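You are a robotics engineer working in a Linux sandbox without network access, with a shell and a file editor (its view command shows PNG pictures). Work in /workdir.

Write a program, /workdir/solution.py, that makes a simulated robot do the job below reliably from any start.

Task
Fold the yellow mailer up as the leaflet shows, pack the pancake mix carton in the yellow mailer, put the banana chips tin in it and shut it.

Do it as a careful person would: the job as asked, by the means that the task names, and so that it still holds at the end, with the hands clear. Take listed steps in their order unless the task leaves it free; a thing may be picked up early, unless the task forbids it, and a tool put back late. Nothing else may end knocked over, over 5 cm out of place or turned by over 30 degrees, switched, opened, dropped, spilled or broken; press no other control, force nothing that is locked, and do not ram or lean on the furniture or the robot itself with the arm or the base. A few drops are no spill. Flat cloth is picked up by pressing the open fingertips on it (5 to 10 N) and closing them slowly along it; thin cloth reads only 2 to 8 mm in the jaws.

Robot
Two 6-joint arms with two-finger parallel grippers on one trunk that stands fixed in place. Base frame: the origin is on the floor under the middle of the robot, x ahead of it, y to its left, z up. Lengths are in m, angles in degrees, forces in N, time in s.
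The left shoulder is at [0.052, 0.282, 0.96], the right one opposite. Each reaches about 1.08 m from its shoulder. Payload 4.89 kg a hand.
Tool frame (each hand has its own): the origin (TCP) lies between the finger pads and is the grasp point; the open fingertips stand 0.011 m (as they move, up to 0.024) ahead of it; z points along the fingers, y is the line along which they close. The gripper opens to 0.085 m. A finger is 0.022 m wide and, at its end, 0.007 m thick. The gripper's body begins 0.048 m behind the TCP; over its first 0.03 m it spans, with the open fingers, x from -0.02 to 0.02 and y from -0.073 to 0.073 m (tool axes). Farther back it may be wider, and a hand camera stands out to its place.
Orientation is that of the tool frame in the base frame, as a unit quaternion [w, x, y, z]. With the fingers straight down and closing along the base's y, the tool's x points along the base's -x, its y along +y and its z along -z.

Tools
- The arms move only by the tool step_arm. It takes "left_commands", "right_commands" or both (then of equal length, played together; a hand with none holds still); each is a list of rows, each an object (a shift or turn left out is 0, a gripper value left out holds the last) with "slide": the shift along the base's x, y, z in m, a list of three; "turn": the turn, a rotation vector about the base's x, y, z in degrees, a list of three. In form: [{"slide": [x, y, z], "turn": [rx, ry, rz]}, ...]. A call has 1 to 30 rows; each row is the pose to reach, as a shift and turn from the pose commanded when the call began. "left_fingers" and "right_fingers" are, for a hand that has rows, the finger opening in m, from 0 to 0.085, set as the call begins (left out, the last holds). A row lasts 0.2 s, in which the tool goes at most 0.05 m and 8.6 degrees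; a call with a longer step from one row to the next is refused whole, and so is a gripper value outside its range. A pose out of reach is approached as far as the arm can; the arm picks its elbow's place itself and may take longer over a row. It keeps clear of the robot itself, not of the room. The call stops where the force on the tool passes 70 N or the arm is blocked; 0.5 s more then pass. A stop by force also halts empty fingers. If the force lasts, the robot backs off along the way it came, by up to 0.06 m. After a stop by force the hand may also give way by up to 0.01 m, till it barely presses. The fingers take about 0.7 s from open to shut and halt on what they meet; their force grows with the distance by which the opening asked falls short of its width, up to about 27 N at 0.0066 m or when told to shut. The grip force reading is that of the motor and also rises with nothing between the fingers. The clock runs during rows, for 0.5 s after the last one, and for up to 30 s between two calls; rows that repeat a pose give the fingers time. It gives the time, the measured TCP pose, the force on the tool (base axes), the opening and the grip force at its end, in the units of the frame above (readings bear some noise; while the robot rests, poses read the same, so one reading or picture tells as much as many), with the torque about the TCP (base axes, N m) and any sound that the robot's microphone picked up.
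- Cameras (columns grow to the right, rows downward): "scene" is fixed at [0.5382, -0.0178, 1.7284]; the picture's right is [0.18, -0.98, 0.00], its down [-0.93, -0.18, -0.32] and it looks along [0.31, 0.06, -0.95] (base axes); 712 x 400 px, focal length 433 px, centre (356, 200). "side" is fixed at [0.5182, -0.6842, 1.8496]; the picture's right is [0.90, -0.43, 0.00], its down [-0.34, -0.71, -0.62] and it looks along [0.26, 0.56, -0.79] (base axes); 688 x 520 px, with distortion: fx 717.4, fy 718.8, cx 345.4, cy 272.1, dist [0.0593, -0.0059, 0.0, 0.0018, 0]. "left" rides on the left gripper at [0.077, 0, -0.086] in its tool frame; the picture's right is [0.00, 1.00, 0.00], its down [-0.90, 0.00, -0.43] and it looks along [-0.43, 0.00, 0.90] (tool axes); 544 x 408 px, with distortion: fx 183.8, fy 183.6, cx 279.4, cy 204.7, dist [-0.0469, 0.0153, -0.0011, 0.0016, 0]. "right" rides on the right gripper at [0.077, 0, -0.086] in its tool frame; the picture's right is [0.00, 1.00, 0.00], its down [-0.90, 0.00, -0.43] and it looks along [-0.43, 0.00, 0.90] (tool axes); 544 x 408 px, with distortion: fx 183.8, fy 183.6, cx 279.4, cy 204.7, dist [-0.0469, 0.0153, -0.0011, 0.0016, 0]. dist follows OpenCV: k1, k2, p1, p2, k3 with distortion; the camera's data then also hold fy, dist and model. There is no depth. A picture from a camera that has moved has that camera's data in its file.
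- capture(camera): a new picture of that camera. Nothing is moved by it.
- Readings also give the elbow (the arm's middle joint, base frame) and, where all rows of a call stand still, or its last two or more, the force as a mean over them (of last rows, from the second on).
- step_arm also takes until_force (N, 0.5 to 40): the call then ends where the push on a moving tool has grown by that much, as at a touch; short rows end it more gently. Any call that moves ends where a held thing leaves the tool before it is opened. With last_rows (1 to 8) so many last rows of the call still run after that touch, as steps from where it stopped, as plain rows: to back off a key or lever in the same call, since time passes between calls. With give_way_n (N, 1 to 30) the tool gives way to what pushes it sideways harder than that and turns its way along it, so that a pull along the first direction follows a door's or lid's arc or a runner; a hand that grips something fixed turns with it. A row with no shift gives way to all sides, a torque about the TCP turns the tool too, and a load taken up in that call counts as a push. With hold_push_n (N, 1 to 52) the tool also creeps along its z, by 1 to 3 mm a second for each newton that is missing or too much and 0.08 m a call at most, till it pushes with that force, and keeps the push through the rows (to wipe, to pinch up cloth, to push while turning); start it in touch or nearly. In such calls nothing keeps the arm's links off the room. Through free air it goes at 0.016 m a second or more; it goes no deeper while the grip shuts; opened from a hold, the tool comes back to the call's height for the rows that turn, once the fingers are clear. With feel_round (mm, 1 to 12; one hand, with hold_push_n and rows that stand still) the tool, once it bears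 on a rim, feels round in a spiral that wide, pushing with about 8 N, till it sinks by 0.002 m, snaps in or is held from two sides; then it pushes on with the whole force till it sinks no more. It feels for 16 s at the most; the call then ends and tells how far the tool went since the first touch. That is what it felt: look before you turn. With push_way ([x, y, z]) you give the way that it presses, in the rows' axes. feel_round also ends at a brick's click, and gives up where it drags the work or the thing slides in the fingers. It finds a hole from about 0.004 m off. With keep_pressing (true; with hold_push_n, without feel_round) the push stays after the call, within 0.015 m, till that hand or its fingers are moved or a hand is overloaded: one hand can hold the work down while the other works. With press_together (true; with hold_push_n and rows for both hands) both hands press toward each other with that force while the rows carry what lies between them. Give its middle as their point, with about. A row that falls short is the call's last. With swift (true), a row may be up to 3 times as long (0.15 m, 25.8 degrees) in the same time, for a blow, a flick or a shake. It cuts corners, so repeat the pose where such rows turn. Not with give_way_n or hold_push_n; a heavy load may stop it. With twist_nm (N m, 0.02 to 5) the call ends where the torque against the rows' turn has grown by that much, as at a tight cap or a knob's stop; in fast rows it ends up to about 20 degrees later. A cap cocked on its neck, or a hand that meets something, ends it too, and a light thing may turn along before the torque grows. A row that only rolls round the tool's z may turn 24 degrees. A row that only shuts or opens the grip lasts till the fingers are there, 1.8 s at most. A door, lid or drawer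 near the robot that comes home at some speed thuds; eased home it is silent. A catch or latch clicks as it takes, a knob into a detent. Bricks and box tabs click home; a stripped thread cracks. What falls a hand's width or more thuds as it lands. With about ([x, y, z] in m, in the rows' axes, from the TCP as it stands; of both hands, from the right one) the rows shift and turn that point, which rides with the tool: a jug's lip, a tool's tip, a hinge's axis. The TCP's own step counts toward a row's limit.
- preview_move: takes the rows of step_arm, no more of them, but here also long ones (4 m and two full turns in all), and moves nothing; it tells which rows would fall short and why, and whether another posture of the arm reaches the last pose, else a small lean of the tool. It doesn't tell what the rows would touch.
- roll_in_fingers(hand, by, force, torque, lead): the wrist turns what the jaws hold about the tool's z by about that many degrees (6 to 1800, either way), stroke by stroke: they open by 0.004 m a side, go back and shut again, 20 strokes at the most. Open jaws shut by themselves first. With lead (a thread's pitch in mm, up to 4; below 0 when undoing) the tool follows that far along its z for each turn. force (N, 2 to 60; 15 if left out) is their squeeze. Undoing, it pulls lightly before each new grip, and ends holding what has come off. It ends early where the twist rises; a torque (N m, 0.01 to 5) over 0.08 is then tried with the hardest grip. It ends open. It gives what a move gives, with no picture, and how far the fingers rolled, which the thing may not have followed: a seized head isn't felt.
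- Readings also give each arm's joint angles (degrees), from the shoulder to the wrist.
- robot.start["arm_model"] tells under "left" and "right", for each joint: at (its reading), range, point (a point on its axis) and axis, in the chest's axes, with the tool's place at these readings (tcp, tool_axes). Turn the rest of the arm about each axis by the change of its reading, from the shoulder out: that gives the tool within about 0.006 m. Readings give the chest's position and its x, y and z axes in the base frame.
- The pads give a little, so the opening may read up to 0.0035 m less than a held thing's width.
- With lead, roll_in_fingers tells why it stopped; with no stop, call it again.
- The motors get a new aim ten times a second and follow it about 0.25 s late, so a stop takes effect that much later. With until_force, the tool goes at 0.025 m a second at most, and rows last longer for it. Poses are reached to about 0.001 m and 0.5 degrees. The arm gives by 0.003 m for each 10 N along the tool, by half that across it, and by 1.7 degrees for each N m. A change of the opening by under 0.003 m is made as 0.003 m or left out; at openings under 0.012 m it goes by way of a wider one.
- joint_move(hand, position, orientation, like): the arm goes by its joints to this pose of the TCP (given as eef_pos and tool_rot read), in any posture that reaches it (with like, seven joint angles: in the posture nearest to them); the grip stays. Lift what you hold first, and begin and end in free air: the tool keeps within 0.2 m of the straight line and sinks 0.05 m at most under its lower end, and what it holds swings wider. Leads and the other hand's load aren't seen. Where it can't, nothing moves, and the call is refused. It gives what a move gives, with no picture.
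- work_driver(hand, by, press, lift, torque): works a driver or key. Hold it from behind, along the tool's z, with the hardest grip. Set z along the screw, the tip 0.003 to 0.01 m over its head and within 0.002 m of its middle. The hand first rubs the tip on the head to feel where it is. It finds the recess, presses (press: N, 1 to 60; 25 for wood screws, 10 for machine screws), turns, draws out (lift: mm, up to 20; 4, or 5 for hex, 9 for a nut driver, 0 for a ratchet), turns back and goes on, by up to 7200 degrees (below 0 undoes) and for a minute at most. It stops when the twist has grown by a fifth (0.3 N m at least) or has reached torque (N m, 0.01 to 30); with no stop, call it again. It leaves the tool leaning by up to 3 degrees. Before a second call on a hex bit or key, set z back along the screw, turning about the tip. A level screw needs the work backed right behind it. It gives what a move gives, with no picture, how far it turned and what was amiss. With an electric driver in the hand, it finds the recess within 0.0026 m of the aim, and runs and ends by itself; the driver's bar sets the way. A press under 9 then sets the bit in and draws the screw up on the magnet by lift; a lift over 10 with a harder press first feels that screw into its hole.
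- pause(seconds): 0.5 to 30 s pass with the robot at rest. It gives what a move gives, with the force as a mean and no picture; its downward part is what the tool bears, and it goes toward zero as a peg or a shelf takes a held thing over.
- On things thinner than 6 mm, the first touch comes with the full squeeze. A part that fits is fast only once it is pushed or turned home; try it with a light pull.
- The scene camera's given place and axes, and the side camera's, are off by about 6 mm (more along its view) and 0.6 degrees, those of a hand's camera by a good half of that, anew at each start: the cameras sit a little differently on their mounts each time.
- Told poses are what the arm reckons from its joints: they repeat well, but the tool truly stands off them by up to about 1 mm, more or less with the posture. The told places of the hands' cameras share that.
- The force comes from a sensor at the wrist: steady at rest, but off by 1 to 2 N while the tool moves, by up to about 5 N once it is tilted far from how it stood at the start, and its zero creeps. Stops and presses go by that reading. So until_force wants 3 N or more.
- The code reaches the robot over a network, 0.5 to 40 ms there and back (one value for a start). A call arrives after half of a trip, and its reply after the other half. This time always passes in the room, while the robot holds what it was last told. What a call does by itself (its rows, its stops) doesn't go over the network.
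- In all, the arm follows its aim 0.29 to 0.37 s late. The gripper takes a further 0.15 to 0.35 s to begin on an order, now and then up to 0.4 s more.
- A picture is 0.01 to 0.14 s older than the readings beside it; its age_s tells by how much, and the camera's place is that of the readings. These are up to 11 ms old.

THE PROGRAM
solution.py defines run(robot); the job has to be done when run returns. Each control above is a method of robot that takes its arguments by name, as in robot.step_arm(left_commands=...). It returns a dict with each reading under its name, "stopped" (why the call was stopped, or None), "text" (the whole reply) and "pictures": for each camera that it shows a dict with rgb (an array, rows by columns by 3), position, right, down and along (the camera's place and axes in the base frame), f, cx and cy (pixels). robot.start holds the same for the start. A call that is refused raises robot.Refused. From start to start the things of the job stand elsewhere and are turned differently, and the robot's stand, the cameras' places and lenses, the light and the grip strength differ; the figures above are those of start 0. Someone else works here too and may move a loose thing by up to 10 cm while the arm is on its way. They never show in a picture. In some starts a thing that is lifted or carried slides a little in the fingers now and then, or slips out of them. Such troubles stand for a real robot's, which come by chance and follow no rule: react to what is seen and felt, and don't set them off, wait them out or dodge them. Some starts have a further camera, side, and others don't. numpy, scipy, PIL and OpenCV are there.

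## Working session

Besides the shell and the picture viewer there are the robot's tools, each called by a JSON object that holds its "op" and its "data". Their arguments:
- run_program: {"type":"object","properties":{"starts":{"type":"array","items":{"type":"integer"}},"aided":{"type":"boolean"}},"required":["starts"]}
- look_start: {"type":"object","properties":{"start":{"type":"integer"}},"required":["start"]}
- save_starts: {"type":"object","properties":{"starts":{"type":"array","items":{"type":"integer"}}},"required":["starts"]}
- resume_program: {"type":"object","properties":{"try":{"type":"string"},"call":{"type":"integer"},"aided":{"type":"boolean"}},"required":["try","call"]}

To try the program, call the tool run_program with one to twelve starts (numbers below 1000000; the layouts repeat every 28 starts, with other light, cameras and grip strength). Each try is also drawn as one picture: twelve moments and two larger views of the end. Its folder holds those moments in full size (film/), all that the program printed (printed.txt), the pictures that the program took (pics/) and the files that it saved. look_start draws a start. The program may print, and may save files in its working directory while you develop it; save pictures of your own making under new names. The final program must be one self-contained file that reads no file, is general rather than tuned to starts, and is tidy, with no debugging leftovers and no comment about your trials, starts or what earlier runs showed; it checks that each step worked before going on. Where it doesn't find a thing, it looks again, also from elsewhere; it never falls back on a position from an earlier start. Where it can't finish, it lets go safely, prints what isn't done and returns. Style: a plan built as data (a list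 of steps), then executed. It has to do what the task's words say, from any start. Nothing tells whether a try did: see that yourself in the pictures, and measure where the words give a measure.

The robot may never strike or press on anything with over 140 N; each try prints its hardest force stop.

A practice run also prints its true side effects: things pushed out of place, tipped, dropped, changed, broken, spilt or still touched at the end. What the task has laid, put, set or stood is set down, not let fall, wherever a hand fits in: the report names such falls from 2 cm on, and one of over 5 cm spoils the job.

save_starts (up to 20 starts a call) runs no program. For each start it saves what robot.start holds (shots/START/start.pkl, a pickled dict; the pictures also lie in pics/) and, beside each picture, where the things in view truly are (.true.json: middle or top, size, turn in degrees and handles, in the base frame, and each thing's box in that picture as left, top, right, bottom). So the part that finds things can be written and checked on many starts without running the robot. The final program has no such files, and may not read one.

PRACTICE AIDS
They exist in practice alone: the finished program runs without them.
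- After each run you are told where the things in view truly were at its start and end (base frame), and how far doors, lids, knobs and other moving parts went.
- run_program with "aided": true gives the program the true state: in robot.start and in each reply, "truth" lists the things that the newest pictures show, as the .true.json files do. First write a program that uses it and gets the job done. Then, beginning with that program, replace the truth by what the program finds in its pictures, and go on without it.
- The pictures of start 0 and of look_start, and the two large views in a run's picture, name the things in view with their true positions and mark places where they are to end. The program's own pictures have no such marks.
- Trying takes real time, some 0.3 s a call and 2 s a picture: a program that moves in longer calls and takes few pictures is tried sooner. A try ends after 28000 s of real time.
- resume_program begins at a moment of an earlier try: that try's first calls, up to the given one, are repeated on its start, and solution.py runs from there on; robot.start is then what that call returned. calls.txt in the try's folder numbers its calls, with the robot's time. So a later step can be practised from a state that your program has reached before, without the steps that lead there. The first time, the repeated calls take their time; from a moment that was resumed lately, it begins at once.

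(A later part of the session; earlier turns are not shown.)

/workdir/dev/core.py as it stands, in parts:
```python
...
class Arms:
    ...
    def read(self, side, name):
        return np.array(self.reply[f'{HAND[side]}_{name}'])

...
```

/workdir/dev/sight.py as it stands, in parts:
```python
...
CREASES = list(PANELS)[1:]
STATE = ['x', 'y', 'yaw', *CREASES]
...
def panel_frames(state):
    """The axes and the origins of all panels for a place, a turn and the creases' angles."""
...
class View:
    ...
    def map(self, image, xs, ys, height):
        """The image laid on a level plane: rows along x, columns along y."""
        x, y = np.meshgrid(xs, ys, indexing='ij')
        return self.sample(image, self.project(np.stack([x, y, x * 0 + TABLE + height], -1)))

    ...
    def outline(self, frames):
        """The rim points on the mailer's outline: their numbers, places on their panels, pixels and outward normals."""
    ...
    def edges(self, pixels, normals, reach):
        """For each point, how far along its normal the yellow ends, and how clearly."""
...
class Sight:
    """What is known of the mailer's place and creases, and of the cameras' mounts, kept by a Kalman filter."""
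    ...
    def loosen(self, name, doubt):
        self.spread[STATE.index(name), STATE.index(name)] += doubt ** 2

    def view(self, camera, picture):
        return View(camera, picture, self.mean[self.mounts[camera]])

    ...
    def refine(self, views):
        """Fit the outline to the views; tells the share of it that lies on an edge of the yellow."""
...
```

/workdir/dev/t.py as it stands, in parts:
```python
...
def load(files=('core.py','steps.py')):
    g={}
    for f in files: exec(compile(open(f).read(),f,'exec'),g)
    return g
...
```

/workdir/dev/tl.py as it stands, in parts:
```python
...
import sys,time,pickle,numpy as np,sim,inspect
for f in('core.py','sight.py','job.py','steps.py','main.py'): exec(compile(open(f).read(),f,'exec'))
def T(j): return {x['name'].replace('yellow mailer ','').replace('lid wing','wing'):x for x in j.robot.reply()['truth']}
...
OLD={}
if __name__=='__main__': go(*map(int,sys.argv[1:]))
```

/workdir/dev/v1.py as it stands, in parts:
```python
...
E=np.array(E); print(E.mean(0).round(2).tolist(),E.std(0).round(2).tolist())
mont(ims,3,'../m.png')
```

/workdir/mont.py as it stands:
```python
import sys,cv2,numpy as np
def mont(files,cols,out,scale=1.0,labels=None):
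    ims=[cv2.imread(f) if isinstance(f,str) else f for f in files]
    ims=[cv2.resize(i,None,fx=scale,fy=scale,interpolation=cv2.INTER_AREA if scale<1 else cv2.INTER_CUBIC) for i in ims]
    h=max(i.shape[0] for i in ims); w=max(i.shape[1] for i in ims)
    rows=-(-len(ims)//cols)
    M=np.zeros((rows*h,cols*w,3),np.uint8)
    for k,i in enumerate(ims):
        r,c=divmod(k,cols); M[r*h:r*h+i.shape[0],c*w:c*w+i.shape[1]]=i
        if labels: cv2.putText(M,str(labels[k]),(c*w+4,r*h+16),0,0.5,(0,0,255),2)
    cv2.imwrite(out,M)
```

```bash
cd /workdir/runs; for s in 25 26 12; do echo "#### $s"; grep -v '^LOOK' 018_start$s/log.txt | grep -B11 -A2 STOPPED | cut -c1-135; done; echo '#### 1';  grep -v '^LOOK' 018_start1/log.txt | grep -B8 -A3 STOPPED | cut -c1-135; echo '#### 5'; grep -A16 '== 2 ' 018_start5/log.txt | cut -c1-135;  echo '#### 8'; grep -A16 '== 2 ' 018_start8/log.txt | cut -c1-135; grep -h '== 1 ' 018*/log.txt
```

```text
#### 25
  raise_side_wall:10 | riw=5 rwt=6 row=28 | 1,2 1 L0,-3,24 R0,-1,-3 w0.0,0.0 
  raise_side_wall:11 | row=89 | 1,2 1 L0,-3,24 R1,0,-1 w0.0,0.0 
  raise_side_wall:12w |  | 1,2 1 L0,-3,24 R1,0,-1 w0.0,0.0 
  raise_side_wall:13 | riw=1 rwt=1 row=47 | 1,2 1 L0,-2,24 R0,0,0 w0.0,0.0 
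===== 8 roll_side_wall (1,) time 200.3 edge 602.0 lane 20.0
  roll_side_wall:19 |  | 0,0 0 L0,-3,24 R0,0,0 w0.0,58.0 
  roll_side_wall:20 | rbe=89 riw=3 rwt=3 row=87 | 0,0 0 L0,-2,24 R0,0,1 w0.0,58.0 
  roll_side_wall:21 | riw=13 rwt=76 rfe=90 row=90 | 0,0 0 L0,-2,24 R1,0,2 w0.0,58.4 
  roll_side_wall:22 | riw=31 rwt=85 | 0,0 0 L1,-2,24 R0,1,2 w0.0,58.4 
  roll_side_wall:26 | riw=41 rwt=88 | 0,0 0 L0,-2,24 R-1,-2,1 w0.0,46.5 
  roll_side_wall:26 | riw=54 rwt=91 | 0,0 0 L0,-2,24 R-1,0,2 w0.0,34.5 
  roll_side_wall:26 | riw=70 | 0,0 0 L1,2,0 R0,1,1 w0.0,23.2 STOPPED stopped in row 2 (right hand): the held thing left the tool; the c
  ? | riw=59 row=88 | 1,1 0 L1,1,-1 R-1,1,1 w0.0,38.0 
  ? | rbe=86 riw=35 rwt=52 rfe=88 row=51 bw=85 | 5,0 0 L0,2,1 R0,0,-1 w0.0,38.0 
#### 26
  raise_side_wall:10 | low=25 lwt=6 liw=5 | -1,2 -1 tilt1 L-1,-2,-2 R0,-1,9 w0.0,9.6 
  raise_side_wall:11 | low=87 lfe=89 | -1,1 0 tilt1 L-3,-1,0 R0,2,7 w0.0,9.6 
  raise_side_wall:12w |  | 0,0 0 L-2,-1,0 R0,2,7 w0.0,9.6 
  raise_side_wall:13 | lwt=1 liw=1 lfe=87 | 0,0 0 L-1,-1,0 R0,0,12 w0.0,9.6 
===== 14 roll_side_wall (-1,) time 267.4 edge 603.0 lane -2.2161865234375
  roll_side_wall:19 | low=46 | 0,0 0 L-1,-1,1 R-1,-1,8 w58.1,9.6 
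  roll_side_wall:20 | low=87 lwt=3 lfe=89 lbe=89 | 0,0 0 L-2,-1,1 R0,0,8 w58.1,9.6 
  roll_side_wall:21 | low=90 lwt=77 liw=12 | 0,0 0 L-2,-1,2 R1,0,10 w58.4,9.6 
  roll_side_wall:22 | lwt=99 liw=16 | 0,0 0 L0,1,2 R0,-1,8 w58.1,9.6 
  roll_side_wall:26 | liw=29 | -1,0 0 L1,0,2 R0,1,10 w46.5,9.6 
  roll_side_wall:26 | liw=47 | -1,1 0 L2,-1,1 R0,-1,7 w33.3,9.6 
  roll_side_wall:26 | liw=62 | 0,1 0 L0,0,1 R-1,0,-1 w24.1,9.6 STOPPED stopped in row 2 (left hand): the held thing left the tool; the 
  ? |  | 0,1 0 L1,0,0 R0,1,-1 w23.8,24.1 
  ? |  | 0,1 0 L0,0,0 R0,0,-1 w23.8,24.4 
#### 12
  raise_side_wall:11 | lfe=89 low=87 | 0,1 0 L1,-1,0 R1,-1,7 w0.0,9.7 
  raise_side_wall:12w |  | 0,0 0 L1,-1,0 R0,0,4 w0.0,9.7 
  raise_side_wall:13 | liw=1 lwt=1 lfe=87 | 0,0 0 L1,0,0 R0,2,4 w0.0,9.7 
===== 14 roll_side_wall (-1,) time 253.3 edge 600.0 lane 2.45013427734375
  roll_side_wall:19 | low=46 | 0,0 0 L1,-1,2 R-1,0,4 w58.3,9.7 
  roll_side_wall:20 | liw=3 lwt=3 lfe=89 low=86 lbe=89 | 0,0 0 L0,-2,4 R0,-1,5 w58.3,9.7 
  roll_side_wall:21 | liw=12 lwt=77 low=90 | 0,0 0 L1,-1,4 R0,-1,6 w58.7,9.7 
  roll_side_wall:22 | liw=15 lwt=100 | 0,0 0 L0,1,2 R-1,1,5 w58.7,9.7 
  roll_side_wall:26 | liw=30 | 0,0 0 L3,1,2 R-1,0,6 w46.0,9.7 
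  roll_side_wall:26 | liw=45 | 0,0 0 L3,1,2 R-1,-1,4 w34.4,9.7 
  roll_side_wall:26 | liw=61 | -1,0 0 L4,1,2 R-1,-1,4 w23.9,9.7 
  roll_side_wall:26 | liw=73 lwt=91 | -3,0 0 L2,0,1 R-1,-1,0 w21.3,9.7 STOPPED stopped in row 2 (left hand): the held thing left the to
  ? | liw=76 lwt=89 | -2,0 0 L1,2,2 R-1,-1,0 w20.7,24.3 
  ? | liw=85 lwt=83 | -1,0 0 L1,1,0 R0,-1,-1 w18.8,24.3 
#### 1
  fold_tuck_flap:13 | bw=90 tf=53 | 0,1 -1 L-1,-2,3 R1,-5,22 w3.3,0.0 
  fold_tuck_flap:14 |  | 0,1 -1 L0,-2,0 R1,-5,22 w29.9,0.0 
  fold_tuck_flap:15 |  | 0,1 -1 L0,-2,0 R1,-5,22 w29.9,0.0 
===== 22 shut_lid () time 444.2 edge 602.0 lane 20.0
  shut_lid:24 |  | 0,0 0 L0,0,1 R1,-5,22 w36.1,0.0 
  shut_lid:25 | lid=8 tf=96 | 0,0 0 L-1,0,5 R1,-5,22 w36.3,0.0 
  shut_lid:26 | lid=48 tf=114 | 0,0 0 L0,-3,3 R0,-5,21 w37.2,0.0 
  shut_lid:27 | lid=63 | 0,0 0 L0,-3,3 R1,-4,22 w37.6,0.0 
  shut_lid:29 | lid=68 tf=104 | 0,0 0 L0,0,1 R1,-4,3 w36.1,0.0 STOPPED stopped in row 7 (left hand): the held thing left the tool; the 
  ? | rw=99 | 0,0 0 L0,0,1 R1,-6,6 w36.1,14.7 
  ? | rw=96 | 1,0 1 L1,0,1 R0,-5,2 w36.1,14.7 
  ? |  | 1,0 1 L0,0,1 R1,-5,2 w51.3,14.7 
#### 5
===== 2 fold_back_wall () time 55.0 edge 600.0 lane 137.0
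  fold_back_wall:13 |  | 0,0 0 L1,-2,2 R-2,1,-2 w0.0,0.0 
LOOK 10 fold_back_wall:13 err [-0.7  0.3  0.4]  fit 0.45 0.5s
  fold_back_wall:15 |  | 0,0 0 L1,-1,2 R-2,1,-2 w0.0,0.0 
  fold_back_wall:16 | fw=-3 | 0,0 0 tilt6 L1,-2,2 R-2,2,-2 w0.0,0.0 
  fold_back_wall:17 |  | 2,1 -1 tilt6 L0,-1,2 R-2,2,-2 w0.0,0.0 
  fold_back_wall:18 |  | 2,1 -1 tilt6 L0,-2,2 R-2,1,-3 w0.0,0.0 
  fold_back_wall:20 |  | 3,1 -2 tilt5 L1,-1,2 R-2,1,-3 w0.0,0.0 
LOOK 11 fold_back_wall:20 err [-0.6 -0.5  0.3] bw+10(1) lid-3(1) fit 0.45 0.5s
  fold_back_wall:20 |  | 1,0 -1 tilt4 L1,-1,2 R-3,1,-2 w0.0,0.0 
  fold_back_wall:20 | fw=-1 bw=5 lid=3 | 1,0 -1 L0,-2,2 R-1,1,10 w0.0,0.0 
  fold_back_wall:20 |  | 1,0 -1 L0,-1,2 R0,0,18 w0.0,0.0 
  fold_back_wall:20 |  | 1,0 -1 L-1,-1,2 R0,1,23 w0.0,0.0 
  fold_back_wall:21 | bw=0 lid=0 | 4,2 -4 L1,-2,2 R1,3,24 w0.0,0.0 
  fold_back_wall:22 |  | 4,2 -4 L1,-1,2 R1,3,24 w0.0,0.0 
LOOK 12 fold_back_wall:24 err [-2.7 -0.4  0.1] bw+136(1) lid+5(1) fit 0.34 0.5s
  fold_back_wall:25 |  | 0,0 0 L1,0,1 R1,3,24 w0.0,0.0 
#### 8
===== 2 fold_back_wall () time 46.9 edge 652.0 lane 78.5
  fold_back_wall:13 |  | 0,0 0 L0,-1,1 R0,-4,2 w0.0,0.0 
LOOK 10 fold_back_wall:13 err [0.3 0.5 0.1]  fit 0.81 0.5s
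  fold_back_wall:15 |  | 0,0 0 L-1,-1,1 R0,-4,2 w0.0,0.0 
  fold_back_wall:16 | fw=-3 | 0,-1 0 tilt5 L0,-1,1 R0,-4,3 w0.0,0.0 
  fold_back_wall:17 |  | 2,-1 -1 tilt6 L0,-1,1 R0,-4,2 w0.0,0.0 
  fold_back_wall:18 |  | 2,-1 -1 tilt6 L-1,-1,1 R0,-4,1 w0.0,0.0 
  fold_back_wall:20 |  | 2,-1 -2 tilt5 L-1,-1,1 R0,-4,2 w0.0,0.0 
LOOK 11 fold_back_wall:20 err [1.3 3.5 0.6] bw+6(1) fit 0.56 0.5s
  fold_back_wall:20 |  | 1,0 0 tilt5 L0,-2,0 R0,-4,2 w0.0,0.0 
  fold_back_wall:20 | bw=6 fw=0 lid=4 | 1,0 0 L-1,-1,0 R1,-2,16 w0.0,0.0 
  fold_back_wall:20 |  | 1,0 0 L-1,-1,0 R2,-5,23 w0.0,0.0 
  fold_back_wall:20 |  | 1,0 0 L-1,-1,0 R2,-4,28 w0.0,0.0 
  fold_back_wall:21 | bw=21 lid=11 | 1,0 0 L-3,-1,-1 R2,-4,28 w0.0,0.0 
  fold_back_wall:22 | bw=129 lid=9 tf=2 | 1,0 0 L-1,0,2 R2,-4,28 w0.0,0.0 
LOOK 12 fold_back_wall:24 err [-0.1  1.8 -0.2] bw+7(0) lid-8(1) fit 0.40 0.5s
  fold_back_wall:25 | rbe=-2 bw=135 lid=1 lbe=-2 | 0,0 0 L-1,0,3 R2,-4,28 w0.0,0.0 
===== 1 square_up () time 10.4 edge 602.0 lane 20.0
===== 1 square_up () time 7.9 edge 600.0 lane 2.45013427734375
===== 1 square_up () time 7.3 edge 602.0 lane 20.0
===== 1 square_up () time 10.8 edge 603.0 lane -2.2161865234375
===== 1 square_up () time 7.4 edge 600.0 lane 137.0
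===== 1 square_up () time 8.9 edge 652.0 lane 78.5
```

```bash
cd /workdir/runs; grep '^LOOK' 018_start1/log.txt | cut -c6-120; echo; grep '^LOOK' 018_start8/log.txt | cut -c6-120 | sed -n '1,60p' | awk 'NR%2==0'
```

```text
2 survey:8 err [-0.3  0.3  0.2]  fit 0.82 0.5s
3 survey:8 err [-0.2  0.6  0.1]  fit 0.81 0.5s
4 square_up:12 err [-0.5  1.3  0.2]  fit 0.71 0.5s
5 square_up:12 err [-0.7  1.2  0.1]  fit 0.70 0.5s
6 square_up:12 err [-0.8  1.2 -0.1]  fit 0.70 0.5s
7 fold_back_wall:13 err [-0.2  0.7 -0.2]  fit 0.51 0.5s
8 fold_back_wall:20 err [-2.1  1.3  0.1] bw+12(1) lid-6(1) fit 0.61 0.5s
9 fold_back_wall:24 err [0.6 0.9 0.8]  fit 0.66 0.5s
10 fold_back_wall:32 err [ 0.4  1.3 -0.2] lbe+24(1) fit 0.68 0.5s
11 fold_front_wall:12 err [-0.7  1.7 -0.2] lbe-24(1) fit 0.77 0.5s
12 fold_front_wall:19 err [-1.5  1.8 -0.5] bw+3(0) fit 0.62 0.5s
13 fold_front_wall:19 err [-0.1  2.9 -0.1]  fit 0.76 0.5s
14 fold_front_wall:26 err [ 0.4  1.9 -0.2] fw-3(0) fit 0.75 0.5s
15 fold_front_wall:28 err [-0.3  1.8  0.4]  fit 0.70 0.5s
16 fold_front_wall:29 err [-0.1  1.5  0.3]  fit 0.73 0.5s
17 fold_ear:18 err [-0.5  0.5  0.3] rfe-3(4) fit 0.78 0.6s
18 fold_ear:18 err [-0.9  0.9  0.2]  fit 0.83 0.6s
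19 bring_over_edge:4 err [-0.8  0.8  0.3]  fit 0.77 0.5s
20 bring_over_edge:6 err [-1.3  1.3  0. ]  fit 0.78 0.5s
21 bring_over_edge:11 err [-0.9  1.7 -0.1]  fit 0.81 0.5s
22 raise_side_wall:16 err [-1.4  1.1 -0.2]  fit 0.79 0.6s
23 roll_side_wall:39 err [-0.7  1.  -0.1] rwt-4(1) riw+5(1) fit 0.60 0.5s
24 change_hands:10 err [ 0.   0.8 -0.1]  fit 0.71 0.6s
25 fold_ear:18 err [0.9 0.2 0.1]  fit 0.71 0.5s
26 fold_ear:18 err [-0.  1.  0.] lbe-63(2) fit 0.71 0.6s
27 bring_over_edge:6 err [ 0.8  1.  -0.3] lbe+63(1) fit 0.72 0.5s
28 raise_side_wall:16 err [ 0.9  1.7 -0.3]  fit 0.76 0.5s
29 roll_side_wall:39 err [ 0.   1.  -0.4]  fit 0.56 0.6s
30 slide_back:4 err [-0.7  0.8 -0.4]  fit 0.51 0.6s
31 slide_back:7 err [-0.4  0.4 -0.8]  fit 0.60 0.5s
35 pack_carton:9 err [-0.8  0.6 -0.6]  fit 0.53 0.6s
36 pack_carton:14 err [ 0.1 -0.9 -0.3]  fit 0.67 0.6s
40 pack_tin:9 err [-0.6 -1.3  0.2]  fit 0.58 0.5s
41 pack_tin:14 err [-0.4 -1.2 -0.1]  fit 0.62 0.5s
42 fold_wing:12 err [-0.2 -0.  -0. ]  fit 0.42 0.5s
43 fold_wing:23 err [-0.1  1.5 -0.1] rw-62(2) fit 0.44 0.5s
44 fold_wing:26 err [-0.4 -0.4 -0.5] rw+66(2) fit 0.74 0.5s
45 fold_wing:12 err [-0.7  0.2 -0.1]  fit 0.64 0.5s
46 fold_wing:23 err [-0.7  1.  -0.1] lw+4(3) fit 0.56 0.5s
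47 fold_wing:26 err [-1.2  0.2  0.5]  fit 0.66 0.5s
48 hold_corner:4 err [-2.4  0.5  0.2] lw+3(2) fit 0.79 0.5s
49 hold_corner:9 err [-1.7  0.9 -0. ]  fit 0.72 0.5s
50 fold_tuck_flap:18 err [-0.3  0.8 -0.1]  fit 0.73 0.5s

3 survey:8 err [ 0.4  1.6 -0.1]  fit 0.60 0.5s
5 square_up:12 err [ 19.7 -28.7  14.7]  fit 0.04 0.5s
7 square_up:12 err [-0.1 -0.3  0.3]  fit 0.55 0.5s
9 square_up:12 err [ 0.  -0.3  0.1]  fit 0.57 0.5s
11 fold_back_wall:20 err [1.3 3.5 0.6] bw+6(1) fit 0.56 0.5s
13 fold_back_wall:32 err [-0.7  1.2  0.4] tf+3(1) rbe+21(1) lbe+28(1) fit 0.54 0.5s
15 fold_front_wall:19 err [-1.4  2.3 -0.2]  fit 0.58 0.5s
17 fold_front_wall:26 err [0.8 0.9 0.1]  fit 0.64 0.6s
19 fold_front_wall:29 err [-1.  -0.5 -0.2]  fit 0.70 0.5s
21 fold_ear:18 err [-1.  -0.3 -0.5] rbe+3(3) fit 0.72 0.5s
23 bring_over_edge:6 err [-1.9  0.7  0. ]  fit 0.69 0.6s
25 raise_side_wall:16 err [-2.1  0.1  0.1]  fit 0.68 0.5s
27 change_hands:10 err [ 0.6 -0.4 -0.1]  fit 0.69 0.6s
29 fold_ear:18 err [0.8 0.8 0.4] lbe-60(2) fit 0.73 0.6s
31 raise_side_wall:16 err [-0.2  0.1 -0.1]  fit 0.78 0.6s
33 slide_back:4 err [-1.6 -1.1  0.6]  fit 0.71 0.5s
38 pack_carton:9 err [ 0.2  0.2 -0.1]  fit 0.53 0.6s
43 pack_tin:9 err [-0.8 -1.2  0.3]  fit 0.65 0.5s
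45 fold_wing:12 err [-0.6 -0.4  0.2]  fit 0.57 0.5s
47 fold_wing:26 err [-0.3 -0.7 -0. ]  fit 0.70 0.5s
49 fold_wing:23 err [-0.3  0.7  0.1] lw-67(8) fit 0.53 0.5s
51 hold_corner:4 err [-0.9  0.3  0.2]  fit 0.73 0.5s
53 fold_tuck_flap:18 err [-0.4 -0.1 -0.1] tf+3(1) rwt-3(1) riw+3(1) lw+3(1) fit 0.70 0.5s
55 stand_back:5 err [-0.5  1.1  0.6]  fit 0.61 0.5s
```

```bash
cd /workdir/runs; for s in 8 5 25; do echo "### $s"; sed -n '/== 1 /,/== 2 /p' 018_start$s/log.txt | grep -E 'LOOK|square_up:2[0-3]' | cut -c1-100; done; grep -n "def square_up" -A24 018_start8/solution.py | tail -13 | cut -c1-100
```

```text
### 8
LOOK 4 square_up:12 err [-0.9  0.1 -0.3]  fit 0.62 0.5s
  square_up:22 |  | 37,-30 20 L-2,2,7 R2,0,7 w0.0,0.0 
  square_up:23 |  | 37,-32 20 L-1,-1,0 R0,-1,0 w0.0,0.0 
LOOK 5 square_up:12 err [ 19.7 -28.7  14.7]  fit 0.04 0.5s
LOOK 6 square_up:12 err [-0.4  0.4  0.4]  fit 0.56 0.5s
  square_up:22 |  | 17,-15 11 L-1,3,7 R-1,-3,7 w0.0,0.0 
  square_up:23 |  | 17,-15 11 L-1,0,1 R0,-1,0 w0.0,0.0 
LOOK 7 square_up:12 err [-0.1 -0.3  0.3]  fit 0.55 0.5s
LOOK 8 square_up:12 err [-0.1 -0.1  0.3]  fit 0.55 0.5s
  square_up:22 |  | 4,-5 3 L-3,3,7 R-2,-3,8 w0.0,0.0 
  square_up:23 |  | 5,-5 3 L-1,0,0 R0,-1,1 w0.0,0.0 
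LOOK 9 square_up:12 err [ 0.  -0.3  0.1]  fit 0.57 0.5s
### 5
LOOK 4 square_up:12 err [-0.8  1.2  0.2]  fit 0.83 0.5s
  square_up:22 |  | -50,-77 -22 L-1,-2,9 R-1,5,8 w0.0,0.0 
  square_up:23 |  | -50,-77 -22 L0,0,2 R-2,1,0 w0.0,0.0 
LOOK 5 square_up:12 err [-17.4 -23.1  -9.3]  fit 0.11 0.5s
LOOK 6 square_up:12 err [-1.8  0.4  0.2]  fit 0.79 0.5s
  square_up:22 |  | -17,-17 -8 L2,0,7 R0,3,5 w0.0,0.0 
  square_up:23 |  | -17,-17 -8 L0,-1,1 R-2,0,0 w0.0,0.0 
LOOK 7 square_up:12 err [-1.7  0.2  0.4]  fit 0.75 0.5s
  square_up:22 |  | -2,-2 -1 L3,-1,10 R-1,4,7 w0.0,0.0 
  square_up:23 |  | -2,-3 -1 L0,-1,2 R-2,1,0 w0.0,0.0 
LOOK 8 square_up:12 err [-2.2  0.5  0.2]  fit 0.75 0.5s
  square_up:22 |  | -2,-1 0 L2,-4,10 R-1,3,6 w0.0,0.0 
  square_up:23 |  | -2,-1 -1 L0,-1,2 R-2,0,0 w0.0,0.0 
LOOK 9 square_up:12 err [-1.6  0.2  0.4]  fit 0.75 0.5s
### 25
LOOK 4 square_up:12 err [0.4 0.3 0.1]  fit 0.84 0.5s
  square_up:22 |  | 86,-41 41 L-4,5,11 R0,-2,7 w0.0,0.0 
  square_up:23 |  | 87,-41 41 L-1,0,2 R0,0,-1 w0.0,0.0 
LOOK 5 square_up:12 err [ 23.2 -36.4  22.4]  fit 0.09 0.5s
LOOK 6 square_up:12 err [-0.3 -0.2  0.2]  fit 0.79 0.5s
  square_up:22 |  | 26,-17 16 L-2,4,9 R1,-2,6 w0.0,0.0 
  square_up:23 |  | 26,-17 16 L-1,1,2 R0,0,0 w0.0,0.0 
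LOOK 7 square_up:12 err [ 0.4 -0.5 -0. ]  fit 0.77 0.5s
LOOK 8 square_up:12 err [ 0.1 -0.6 -0.1]  fit 0.78 0.5s
  square_up:22 |  | 8,-5 4 L-2,4,9 R-2,-2,7 w0.0,0.0 
  square_up:23 |  | 9,-6 4 L0,1,2 R-1,0,-1 w0.0,0.0 
LOOK 9 square_up:12 err [ 0.4 -0.1  0.4]  fit 0.78 0.5s
  square_up:22 |  | 2,-1 1 L-1,4,10 R-3,-3,7 w0.0,0.0 
  square_up:23 |  | 2,-1 2 L0,1,2 R-1,0,-1 w0.0,0.0 
LOOK 10 square_up:12 err [ 0.9 -0.7 -0.3]  fit 0.78 0.5s
520-        job.come_near(lambda: over_ears(70), {1: 0, -1: 0})
521-        spin = turn_between(job.axes, SQUARE)[2]
522-        if np.all(np.abs(job.origin - goal) < (3.5, 15, 1)) and abs(spin) < 2:
523-            return
524-        arms.move(over_ears(8))
525-        free = {side: arms.force(side) for side in HAND}
526-        arms.move(over_ears(-2), step=4)
527-        arms.press(free, 8)
528-        sunk = {side: arms.aim[side][0] - path[0][0] for side, path in over_ears(0).items()}
529-        way = [over_ears(0, job.origin + (goal - job.origin) * t, turn(Z, spin * t) @ job.axes) 
530-        arms.move({side: [(poses[side][0][0] + sunk[side], hands[side]) for poses in way] for si
531-        arms.move({side: [arms.shifted(side, 12 * Z)] for side in HAND})
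532-        job.moved_to(goal, spin)
```

```bash
cd /workdir/runs; cat > /tmp/q.py <<'E'
import pickle,numpy as np,glob,sys
np.set_printoptions(precision=1,suppress=True,linewidth=200)
for s in(26,1,12,5,8,25):
    R=pickle.load(open('018_start%d/replies.pkl'%s,'rb')); prev=None; M=None; print('##',s)
    for w,o in R:
        t=o.get('truth') or []; t=t['things'] if isinstance(t,dict) else t
        m=[x for x in t if x['name']=='yellow mailer']; M0=M; M=np.r_[np.array(m[0]['centre'][:2])*1000,m[0]['yaw']] if m else M
        if prev is not None and M0 is not None and w in('square_up:22','fold_front_wall:17','bring_over_edge:6'):
            d=lambda h:(np.array(o[h+'_eef_pos'])-prev[h+'_eef_pos'])[:2]*1000
            print(w,'L',d('left'),'R',d('right'),'box',M-M0,'F',np.array(o['left_wrist_force']),np.array(o['right_wrist_force']))
        prev=o
E
python3 /tmp/q.py | cut -c1-150
```

```text
## 26
square_up:22 L [-132.3   42. ] R [-62.1  30.2] box [-86.  16.  14.] F [1.8 0.3 6.5] [ 0.9 -1.1  4.2]
square_up:22 L [-24.2   0.2] R [-5.8 -0.5] box [-13.  -5.   4.] F [2.  2.6 5.9] [ 1.  -0.4  4.1]
fold_front_wall:17 L [-17.    1.3] R [0.1 0.1] box [-15.   1.   1.] F [ 4.2  1.6 25.8] [ 0.5  0.9 -0.8]
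fold_front_wall:17 L [-8.8  0.1] R [0.1 0. ] box [-8. -1.  0.] F [ 6.5  0.8 25.3] [ 0.3  1.  -1.1]
bring_over_edge:6 L [28.2 -0.2] R [-0.9 -1.1] box [17. -1. -5.] F [-13.3   3.3  27.7] [-1.5 -1.1 11.2]
bring_over_edge:6 L [-0.2  0. ] R [14.6 -2. ] box [-2. -1. 11.] F [-1.   0.3  0.7] [-3.  -0.8 10.2]
## 1
square_up:22 L [-49.8  49.5] R [-31.3  48.7] box [-35.  39.   4.] F [ 0.7 -1.7  6.5] [ 1.6 -5.3  7.5]
square_up:22 L [-6.8  3.6] R [-3.4  3.2] box [-4.  2.  1.] F [ 2.1 -1.7  6.1] [ 2.3 -3.6  7.1]
fold_front_wall:17 L [-15.2   0.9] R [0.3 0. ] box [-13.   0.   1.] F [ 5.5  1.3 22.3] [ 0.5 -2.7 -1.4]
fold_front_wall:17 L [-9.3  0. ] R [-0.1  0. ] box [-9.  0.  0.] F [ 2.6  0.9 23.6] [ 0.6 -3.1 -1.1]
bring_over_edge:6 L [27.9  0. ] R [-0.5 -1. ] box [18. -1. -5.] F [-12.5   3.3  25.8] [ 1.4 -2.5  9.2]
bring_over_edge:6 L [ 0.1 -0.4] R [14.9 -1.1] box [-1.  0. 11.] F [-0.3 -0.9 -1.3] [-1.7 -1.7  5.2]
## 12
square_up:22 L [-81.8 114.2] R [-41.  109.1] box [-52.  90.   8.] F [ 1.  -3.1  9.6] [-1.4 -5.   8.3]
square_up:22 L [-14.9  10. ] R [-4.4  8.7] box [-8.  5.  2.] F [ 1.1 -2.7  8.1] [-1.2 -3.3  6.1]
fold_front_wall:17 L [-13.5   1.4] R [0.1 0.1] box [-12.   1.   1.] F [ 3.   0.2 29.2] [ 0.6  0.3 -0.3]
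fold_front_wall:17 L [-7.7 -0.2] R [0. 0.] box [-7. -1.  0.] F [ 3.  -0.3 28.1] [ 0.2  0.3 -0.2]
bring_over_edge:6 L [24.8  0. ] R [-0.1 -0.8] box [16. -1. -4.] F [-12.7   2.4  28.8] [-5.  -2.9 13.1]
bring_over_edge:6 L [ 0.1 -0.1] R [14.3 -1.6] box [-3. -1. 11.] F [-0.9 -1.5  3. ] [-2.1  0.   7.5]
## 5
square_up:22 L [-46.   -8.3] R [-161.2  -42.8] box [-93.   0. -22.] F [-1.8 -0.2  9.2] [3.8 3.6 8.2]
square_up:22 L [-3.2  4.6] R [-44.    0.9] box [-20.  13.  -8.] F [ 0.9 -2.1  7.2] [2.7 0.9 5.2]
square_up:22 L [0.  0.5] R [-10.    1.1] box [-2.  2. -1.] F [-1.3 -2.8 10. ] [3.5 0.9 6.6]
square_up:22 L [0.3 0.5] R [-5.2  1.1] box [-1.  2.  0.] F [-4.  -2.4 10.1] [2.9 1.3 6.5]
fold_front_wall:17 L [-8.3  1.6] R [0.3 0. ] box [-8.  1.  1.] F [ 5.7 -1.3 26.9] [ 0.9  1.6 -3. ]
fold_front_wall:17 L [-9.1  0.5] R [0. 0.] box [-8.  0.  0.] F [ 6.8 -0.5 27.4] [ 0.8  1.7 -3. ]
bring_over_edge:6 L [13.   0.5] R [-1.8  0.7] box [ 8.  1. -3.] F [-12.2   1.4  26. ] [ 3.1  0.3 11.6]
bring_over_edge:6 L [ 0.1 -0.1] R [14.  -1.6] box [-4.  0. 12.] F [-1.2 -0.8  2.1] [-3.2  1.5  6.5]
## 8
square_up:22 L [-118.7   33.5] R [ 4.5 -6.3] box [-46. -13.  20.] F [3.  0.4 7.4] [-1.2 -1.9  7.2]
square_up:22 L [-50.4   4.5] R [ 4.4 -3. ] box [-20. -13.  11.] F [3.  0.2 7.5] [-2.4  1.9  7.4]
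square_up:22 L [-13.3  -1.2] R [ 0.8 -1.2] box [-5. -4.  3.] F [3.  2.6 7.2] [-2.4  2.2  8.1]
fold_front_wall:17 L [-12.4   0.7] R [0.2 0. ] box [-11.   1.   1.] F [ 5.8  1.3 24.9] [-3.8  0.   1.9]
fold_front_wall:17 L [-8.6  0.2] R [0. 0.] box [-8.  0.  0.] F [ 4.8  1.1 24.8] [-3.5 -0.4  2. ]
bring_over_edge:6 L [24.9  0.5] R [-3.3 -0.7] box [15. -1. -6.] F [-11.4   3.8  24.6] [ 1.7 -1.  12.7]
bring_over_edge:6 L [ 0.  -0.1] R [18.5 -1. ] box [ 1.  0. 12.] F [-1.  -0.3  0.1] [-4.4 -0.5  8.6]
## 25
square_up:22 L [-180.5   98.5] R [ 10.1 -18.1] box [-95.  -2.  41.] F [ 5.8 -2.1 10.9] [-0.6  1.8  7. ]
square_up:22 L [-67.7   8.2] R [11.1 -7.6] box [-27. -18.  16.] F [4.4 0.8 8.7] [-2.5  0.2  5.9]
square_up:22 L [-18.8  -2.2] R [ 2.8 -3.1] box [-6. -7.  4.] F [4.3 1.7 8.7] [-1.7  1.8  7.1]
square_up:22 L [-4.6 -0.5] R [ 0.9 -0.8] box [-2. -2.  1.] F [4.1 1.1 9.8] [-3.   3.2  7.4]
fold_front_wall:17 L [-14.6   1.6] R [0.1 0. ] box [-13.   2.   1.] F [ 7.3  0.4 22.9] [ 1.   0.8 -1. ]
fold_front_wall:17 L [-9.1  0.1] R [0.1 0. ] box [-8. -1.  0.] F [ 9.   0.6 23.9] [ 0.8  1.  -1.3]
bring_over_edge:6 L [28.4  0.4] R [-1.2 -0.2] box [18.  0. -5.] F [-9.9  3.  23.4] [ 1.9 -2.7 10.4]
```

```bash
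cd /workdir/dev; cat > v4.py <<'E'
import pickle,sys,glob,numpy as np,cv2,time
sys.path.insert(0,'..')
from mont import mont
for f in('core.py','sight.py','job.py'): exec(compile(open(f).read(),f,'exec'))
np.set_printoptions(precision=1,suppress=True,linewidth=200)
def load(run,n,side=False):
    d=pickle.load(open('../runs/%s/look%03d.pkl'%(run,n),'rb')); S=Sight(); S.mean,S.spread=d['mean'].copy(),d['spread'].copy()
    d['P']={c:{**p,'rgb':cv2.imdecode(p['rgb'],1)} for c,p in d['pics'].items() if side or c!='side'}
    T=d['truth']; m=T.get('yellow mailer')
    if m: d['true']=np.array([m['centre'][0]*1000,m['centre'][1]*1000,m['yaw'],*[T[n]['now'] if n in T else 0 for n in CREASES]])
    return d,S,[S.view(c,p) for c,p in d['P'].items()]
def overlay(S,v,zoom=1.0,size=(440,330),draw=True):
    zoom=zoom*(1.6 if v.camera=='scene' else 1)
    im=cv2.resize(v.picture['rgb'][:,:,::-1],None,fx=zoom,fy=zoom,interpolation=cv2.INTER_CUBIC); n,p,px,nr=v.outline(panel_frames(S.mean[:len(STATE)])); c=np.array(im.shape[1::-1])//2
    if len(n):
        d,cl=v.edges(px,nr,np.full(len(n),2.5))
        if draw:
          for q,cc in zip(px,cl): cv2.circle(im,tuple(np.round(((q+.5)*zoom-.5)*8).astype(int).tolist()),7,(255,0,0) if cc>.5 else (0,0,255),-1,cv2.LINE_AA,3)
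        c=((px.min(0)+px.max(0))/2*zoom).astype(int)
    h=np.minimum(np.array(size)//2,np.array(im.shape[1::-1])//2); c=np.clip(c,h,np.array(im.shape[1::-1])-h); return im[c[1]-h[1]:c[1]+h[1],c[0]-h[0]:c[0]+h[0]]
def show(run,ns,zoom=1.0,draw=True,cols=3,size=(440,330),fit=True):
    ims=[];L=[]
    for n in ns:
        d,S,V=load(run,n)
        if fit: S.loosen('x',2);S.loosen('y',2);S.loosen('yaw',1); S.refine(V)
        ims+=[overlay(S,v,zoom,size,draw) for v in V]; L+=['%d %s %s'%(n,d['tag'],v.camera) for v in V]
    mont(ims,cols,'../m.png',1,L)
if __name__=='__main__': show(sys.argv[1],list(map(int,sys.argv[2:])))
E
python3 v4.py 018_start1 9 10 14 17
```

```text
(no output)
```

View /workdir/m.png

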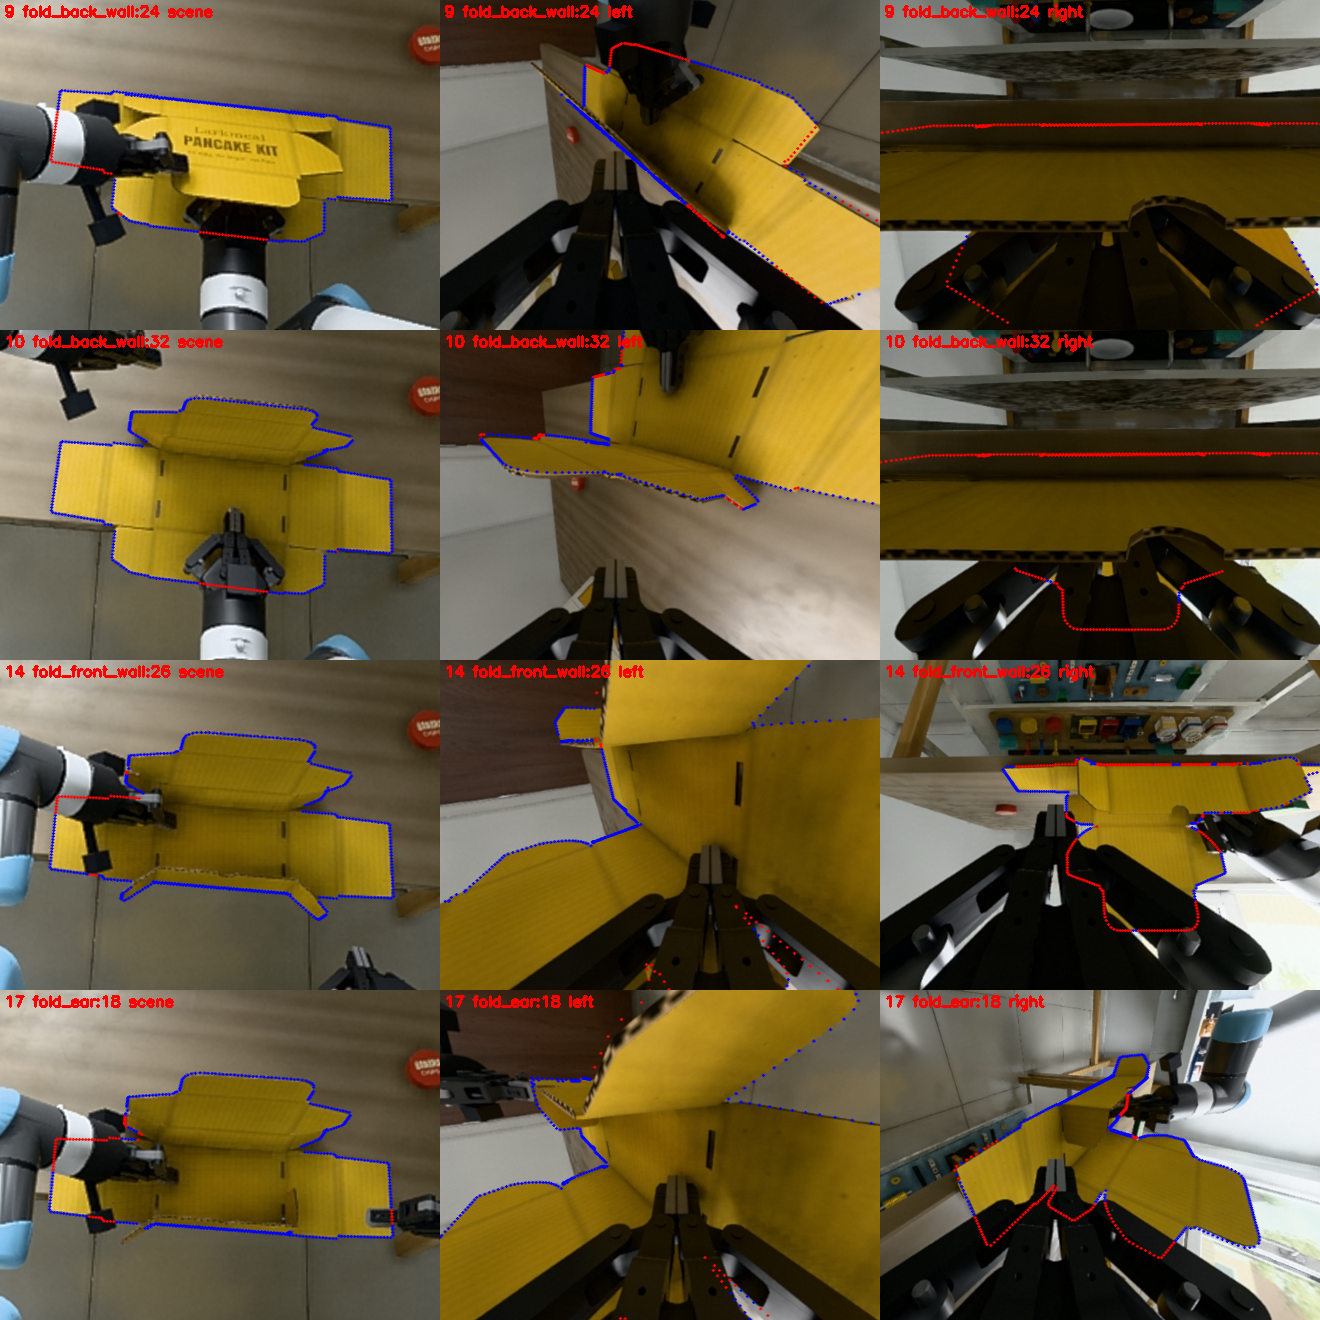

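```bash
cd /workdir/dev; cat > rest.py <<'E'
import pickle,sys,glob,numpy as np
rows={}
for r in sorted(glob.glob('../runs/%s*'%sys.argv[1])):
    L=[pickle.load(open(f,'rb')) for f in sorted(glob.glob(r+'/look*.pkl'))]
    for i,d in enumerate(L):
        for e in d['events']:
            if e[0]=='expect' and e[1] not in('x','y','yaw'):
                t=next((x['truth'][e[1]]['now'] for x in L[i:i+2] if e[1] in x['fresh']),np.nan)
                rows.setdefault((d['tag'],e[1],e[2]),[]).append(t)
for k,v in rows.items(): print(*k,' '.join('%.0f'%x for x in v))
E
python3 rest.py 018 | grep -v 'roll_side.*ear\|raise.*\(top\|inner\)\|roll.*outer'; grep -h "shut_lid:2[6-9]\|shut_lid:3" ../runs/018_start8/log.txt | cut -c1-110;  grep -h "pick_up\|pack_" ../runs/018_start8/log.txt | grep -v LOOK | cut -c1-100
```

```text
fold_back_wall:20 back wall 3 -0 -0 -0 -0 -0 -0
fold_back_wall:20 lid 2 -0 0 0 0 0 0
fold_back_wall:24 back wall 130 129 129 129 129 0 129
fold_back_wall:24 lid 9 9 9 9 9 nan 9
fold_back_wall:32 back wall 90 91 91 90 91 0 91
fold_back_wall:32 right back ear -26 -26 -25 -24 -26 -0 -27
fold_back_wall:32 left back ear -26 -26 -25 -24 -26 -0 -27
fold_back_wall:32 lid 1 2 2 2 2 -0 2
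fold_back_wall:32 tuck flap 0 0 0 1 0 nan 0
fold_front_wall:26 front wall 92 93 93 93 94 93 93
fold_front_wall:26 back wall 87 86 87 86 86 0 87
fold_front_wall:26 right front ear -37 -38 -38 -38 -39 -38 -37
fold_front_wall:26 left front ear -37 -38 -38 -38 -39 -38 -37
fold_ear:18 right front ear 87 89 88 88 88 88 87
fold_ear:18 right back ear 87 85 86 86 85 0 86
raise_side_wall:16 right outer wall 47 47 47 47 47 47 47
roll_side_wall:39 right wall top 86 90 86 86 84 84
roll_side_wall:39 right inner wall 94 89 94 94 96 95
roll_side_wall:39 front wall 88.5 88 89 88 88 88 89 88 89
roll_side_wall:39 back wall 88.5 88 89 88 88 0 0 88 89
fold_ear:18 left front ear 87 86 87 87 87 85
fold_ear:18 left back ear 87 87 86 86 1 87
raise_side_wall:16 left outer wall 47 46 46 nan 46 46
roll_side_wall:39 left wall top 86 87 90 89
roll_side_wall:39 left inner wall 94 92 90 90
fold_wing:23 right wing 95 96 1 96
fold_wing:23 lid -1 -2 -1 -0 -0 -1 -1
fold_wing:23 left wing 95 95 0 96
fold_tuck_flap:18 tuck flap 52 52 nan 52
fold_tuck_flap:18 lid 0 0 -0 0
shut_lid:34 lid 91 nan 92
shut_lid:34 tuck flap 88 nan 88
shut_lid:34 right wing 90 1 96
shut_lid:34 left wing 90 nan 96
  shut_lid:26 | bw=88 lid=59 tf=113 | 0,0 0 L0,-5,4 R0,-2,17 w36.7,0.0 
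  shut_lid:27 | lid=75 | 0,0 0 L0,-6,3 R0,-3,18 w36.7,0.0 
  shut_lid:29 | bw=90 lid=70 tf=103 | 0,0 0 L0,0,2 R0,-4,19 w36.0,0.0 
  shut_lid:30 | lid=92 tf=88 | 0,0 0 L0,1,4 R0,-3,18 w36.4,0.0 
  shut_lid:31w |  | 0,0 0 L0,1,4 R0,-3,18 w36.4,0.0 
  shut_lid:32 |  | 0,0 0 L0,0,-1 R0,-3,18 w36.0,0.0 
LOOK 54 shut_lid:34 err [-0.  -0.3  0.2] rw-6(3) lw-6(3) fit 0.55 0.5s
===== 16 pack_carton () time 314.9 edge 652.0 lane 78.5
  pack_carton:2 |  | 0,0 0 L0,0,0 R0,-1,0 w80.4,30.4 
  pack_carton:2 |  | 0,0 0 L0,0,0 R1,-1,0 w80.4,30.4 
  pack_carton:2 |  | 0,0 0 L0,0,1 R1,0,0 w80.4,30.4 
  pack_carton:2 |  | 0,0 0 L0,0,0 R1,-1,0 w54.7,30.4 
  pack_carton:2 |  | 0,0 0 L0,0,-1 R0,-1,0 w54.7,30.4 
  pack_carton:8 |  | 0,0 0 L-1,1,-1 R0,-1,0 w54.7,30.4 
  pack_carton:10 |  | 0,0 0 L0,0,-1 R0,-1,0 w54.7,30.4 
  pack_carton:11 | lid=-2 | 1,3 0 L0,-1,3 R0,-1,0 w54.7,30.4 
  pack_carton:12 |  | 1,4 0 L0,0,0 R0,-1,0 w60.4,30.4 
  pack_carton:13 |  | 1,4 0 L0,1,0 R1,-1,0 w60.4,30.4 
===== 17 pack_tin () time 335.7 edge 652.0 lane 78.5
  pack_tin:2 |  | 0,0 0 L0,0,0 R0,-1,0 w60.4,80.1 
  pack_tin:2 |  | 0,0 0 L0,0,0 R0,-1,0 w60.4,80.1 
  pack_tin:2 |  | 0,0 0 L0,1,0 R1,-1,0 w60.4,80.1 
  pack_tin:2 |  | 0,0 0 L0,0,0 R1,-1,1 w60.4,53.6 
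  pack_tin:2 |  | 0,0 0 L0,0,0 R1,-1,0 w60.4,53.6 
  pack_tin:8 |  | 0,0 0 L0,1,0 R0,-1,-1 w60.4,53.6 
  pack_tin:10 |  | 0,0 0 L0,0,0 R0,-1,0 w60.4,53.6 
  pack_tin:11 |  | 0,0 0 L0,1,0 R0,0,0 w60.4,53.6 
  pack_tin:12 |  | 0,0 0 L-1,0,0 R0,-1,0 w60.4,64.4 
  pack_tin:13 |  | 0,0 0 L0,0,0 R0,0,0 w60.4,64.4 
```

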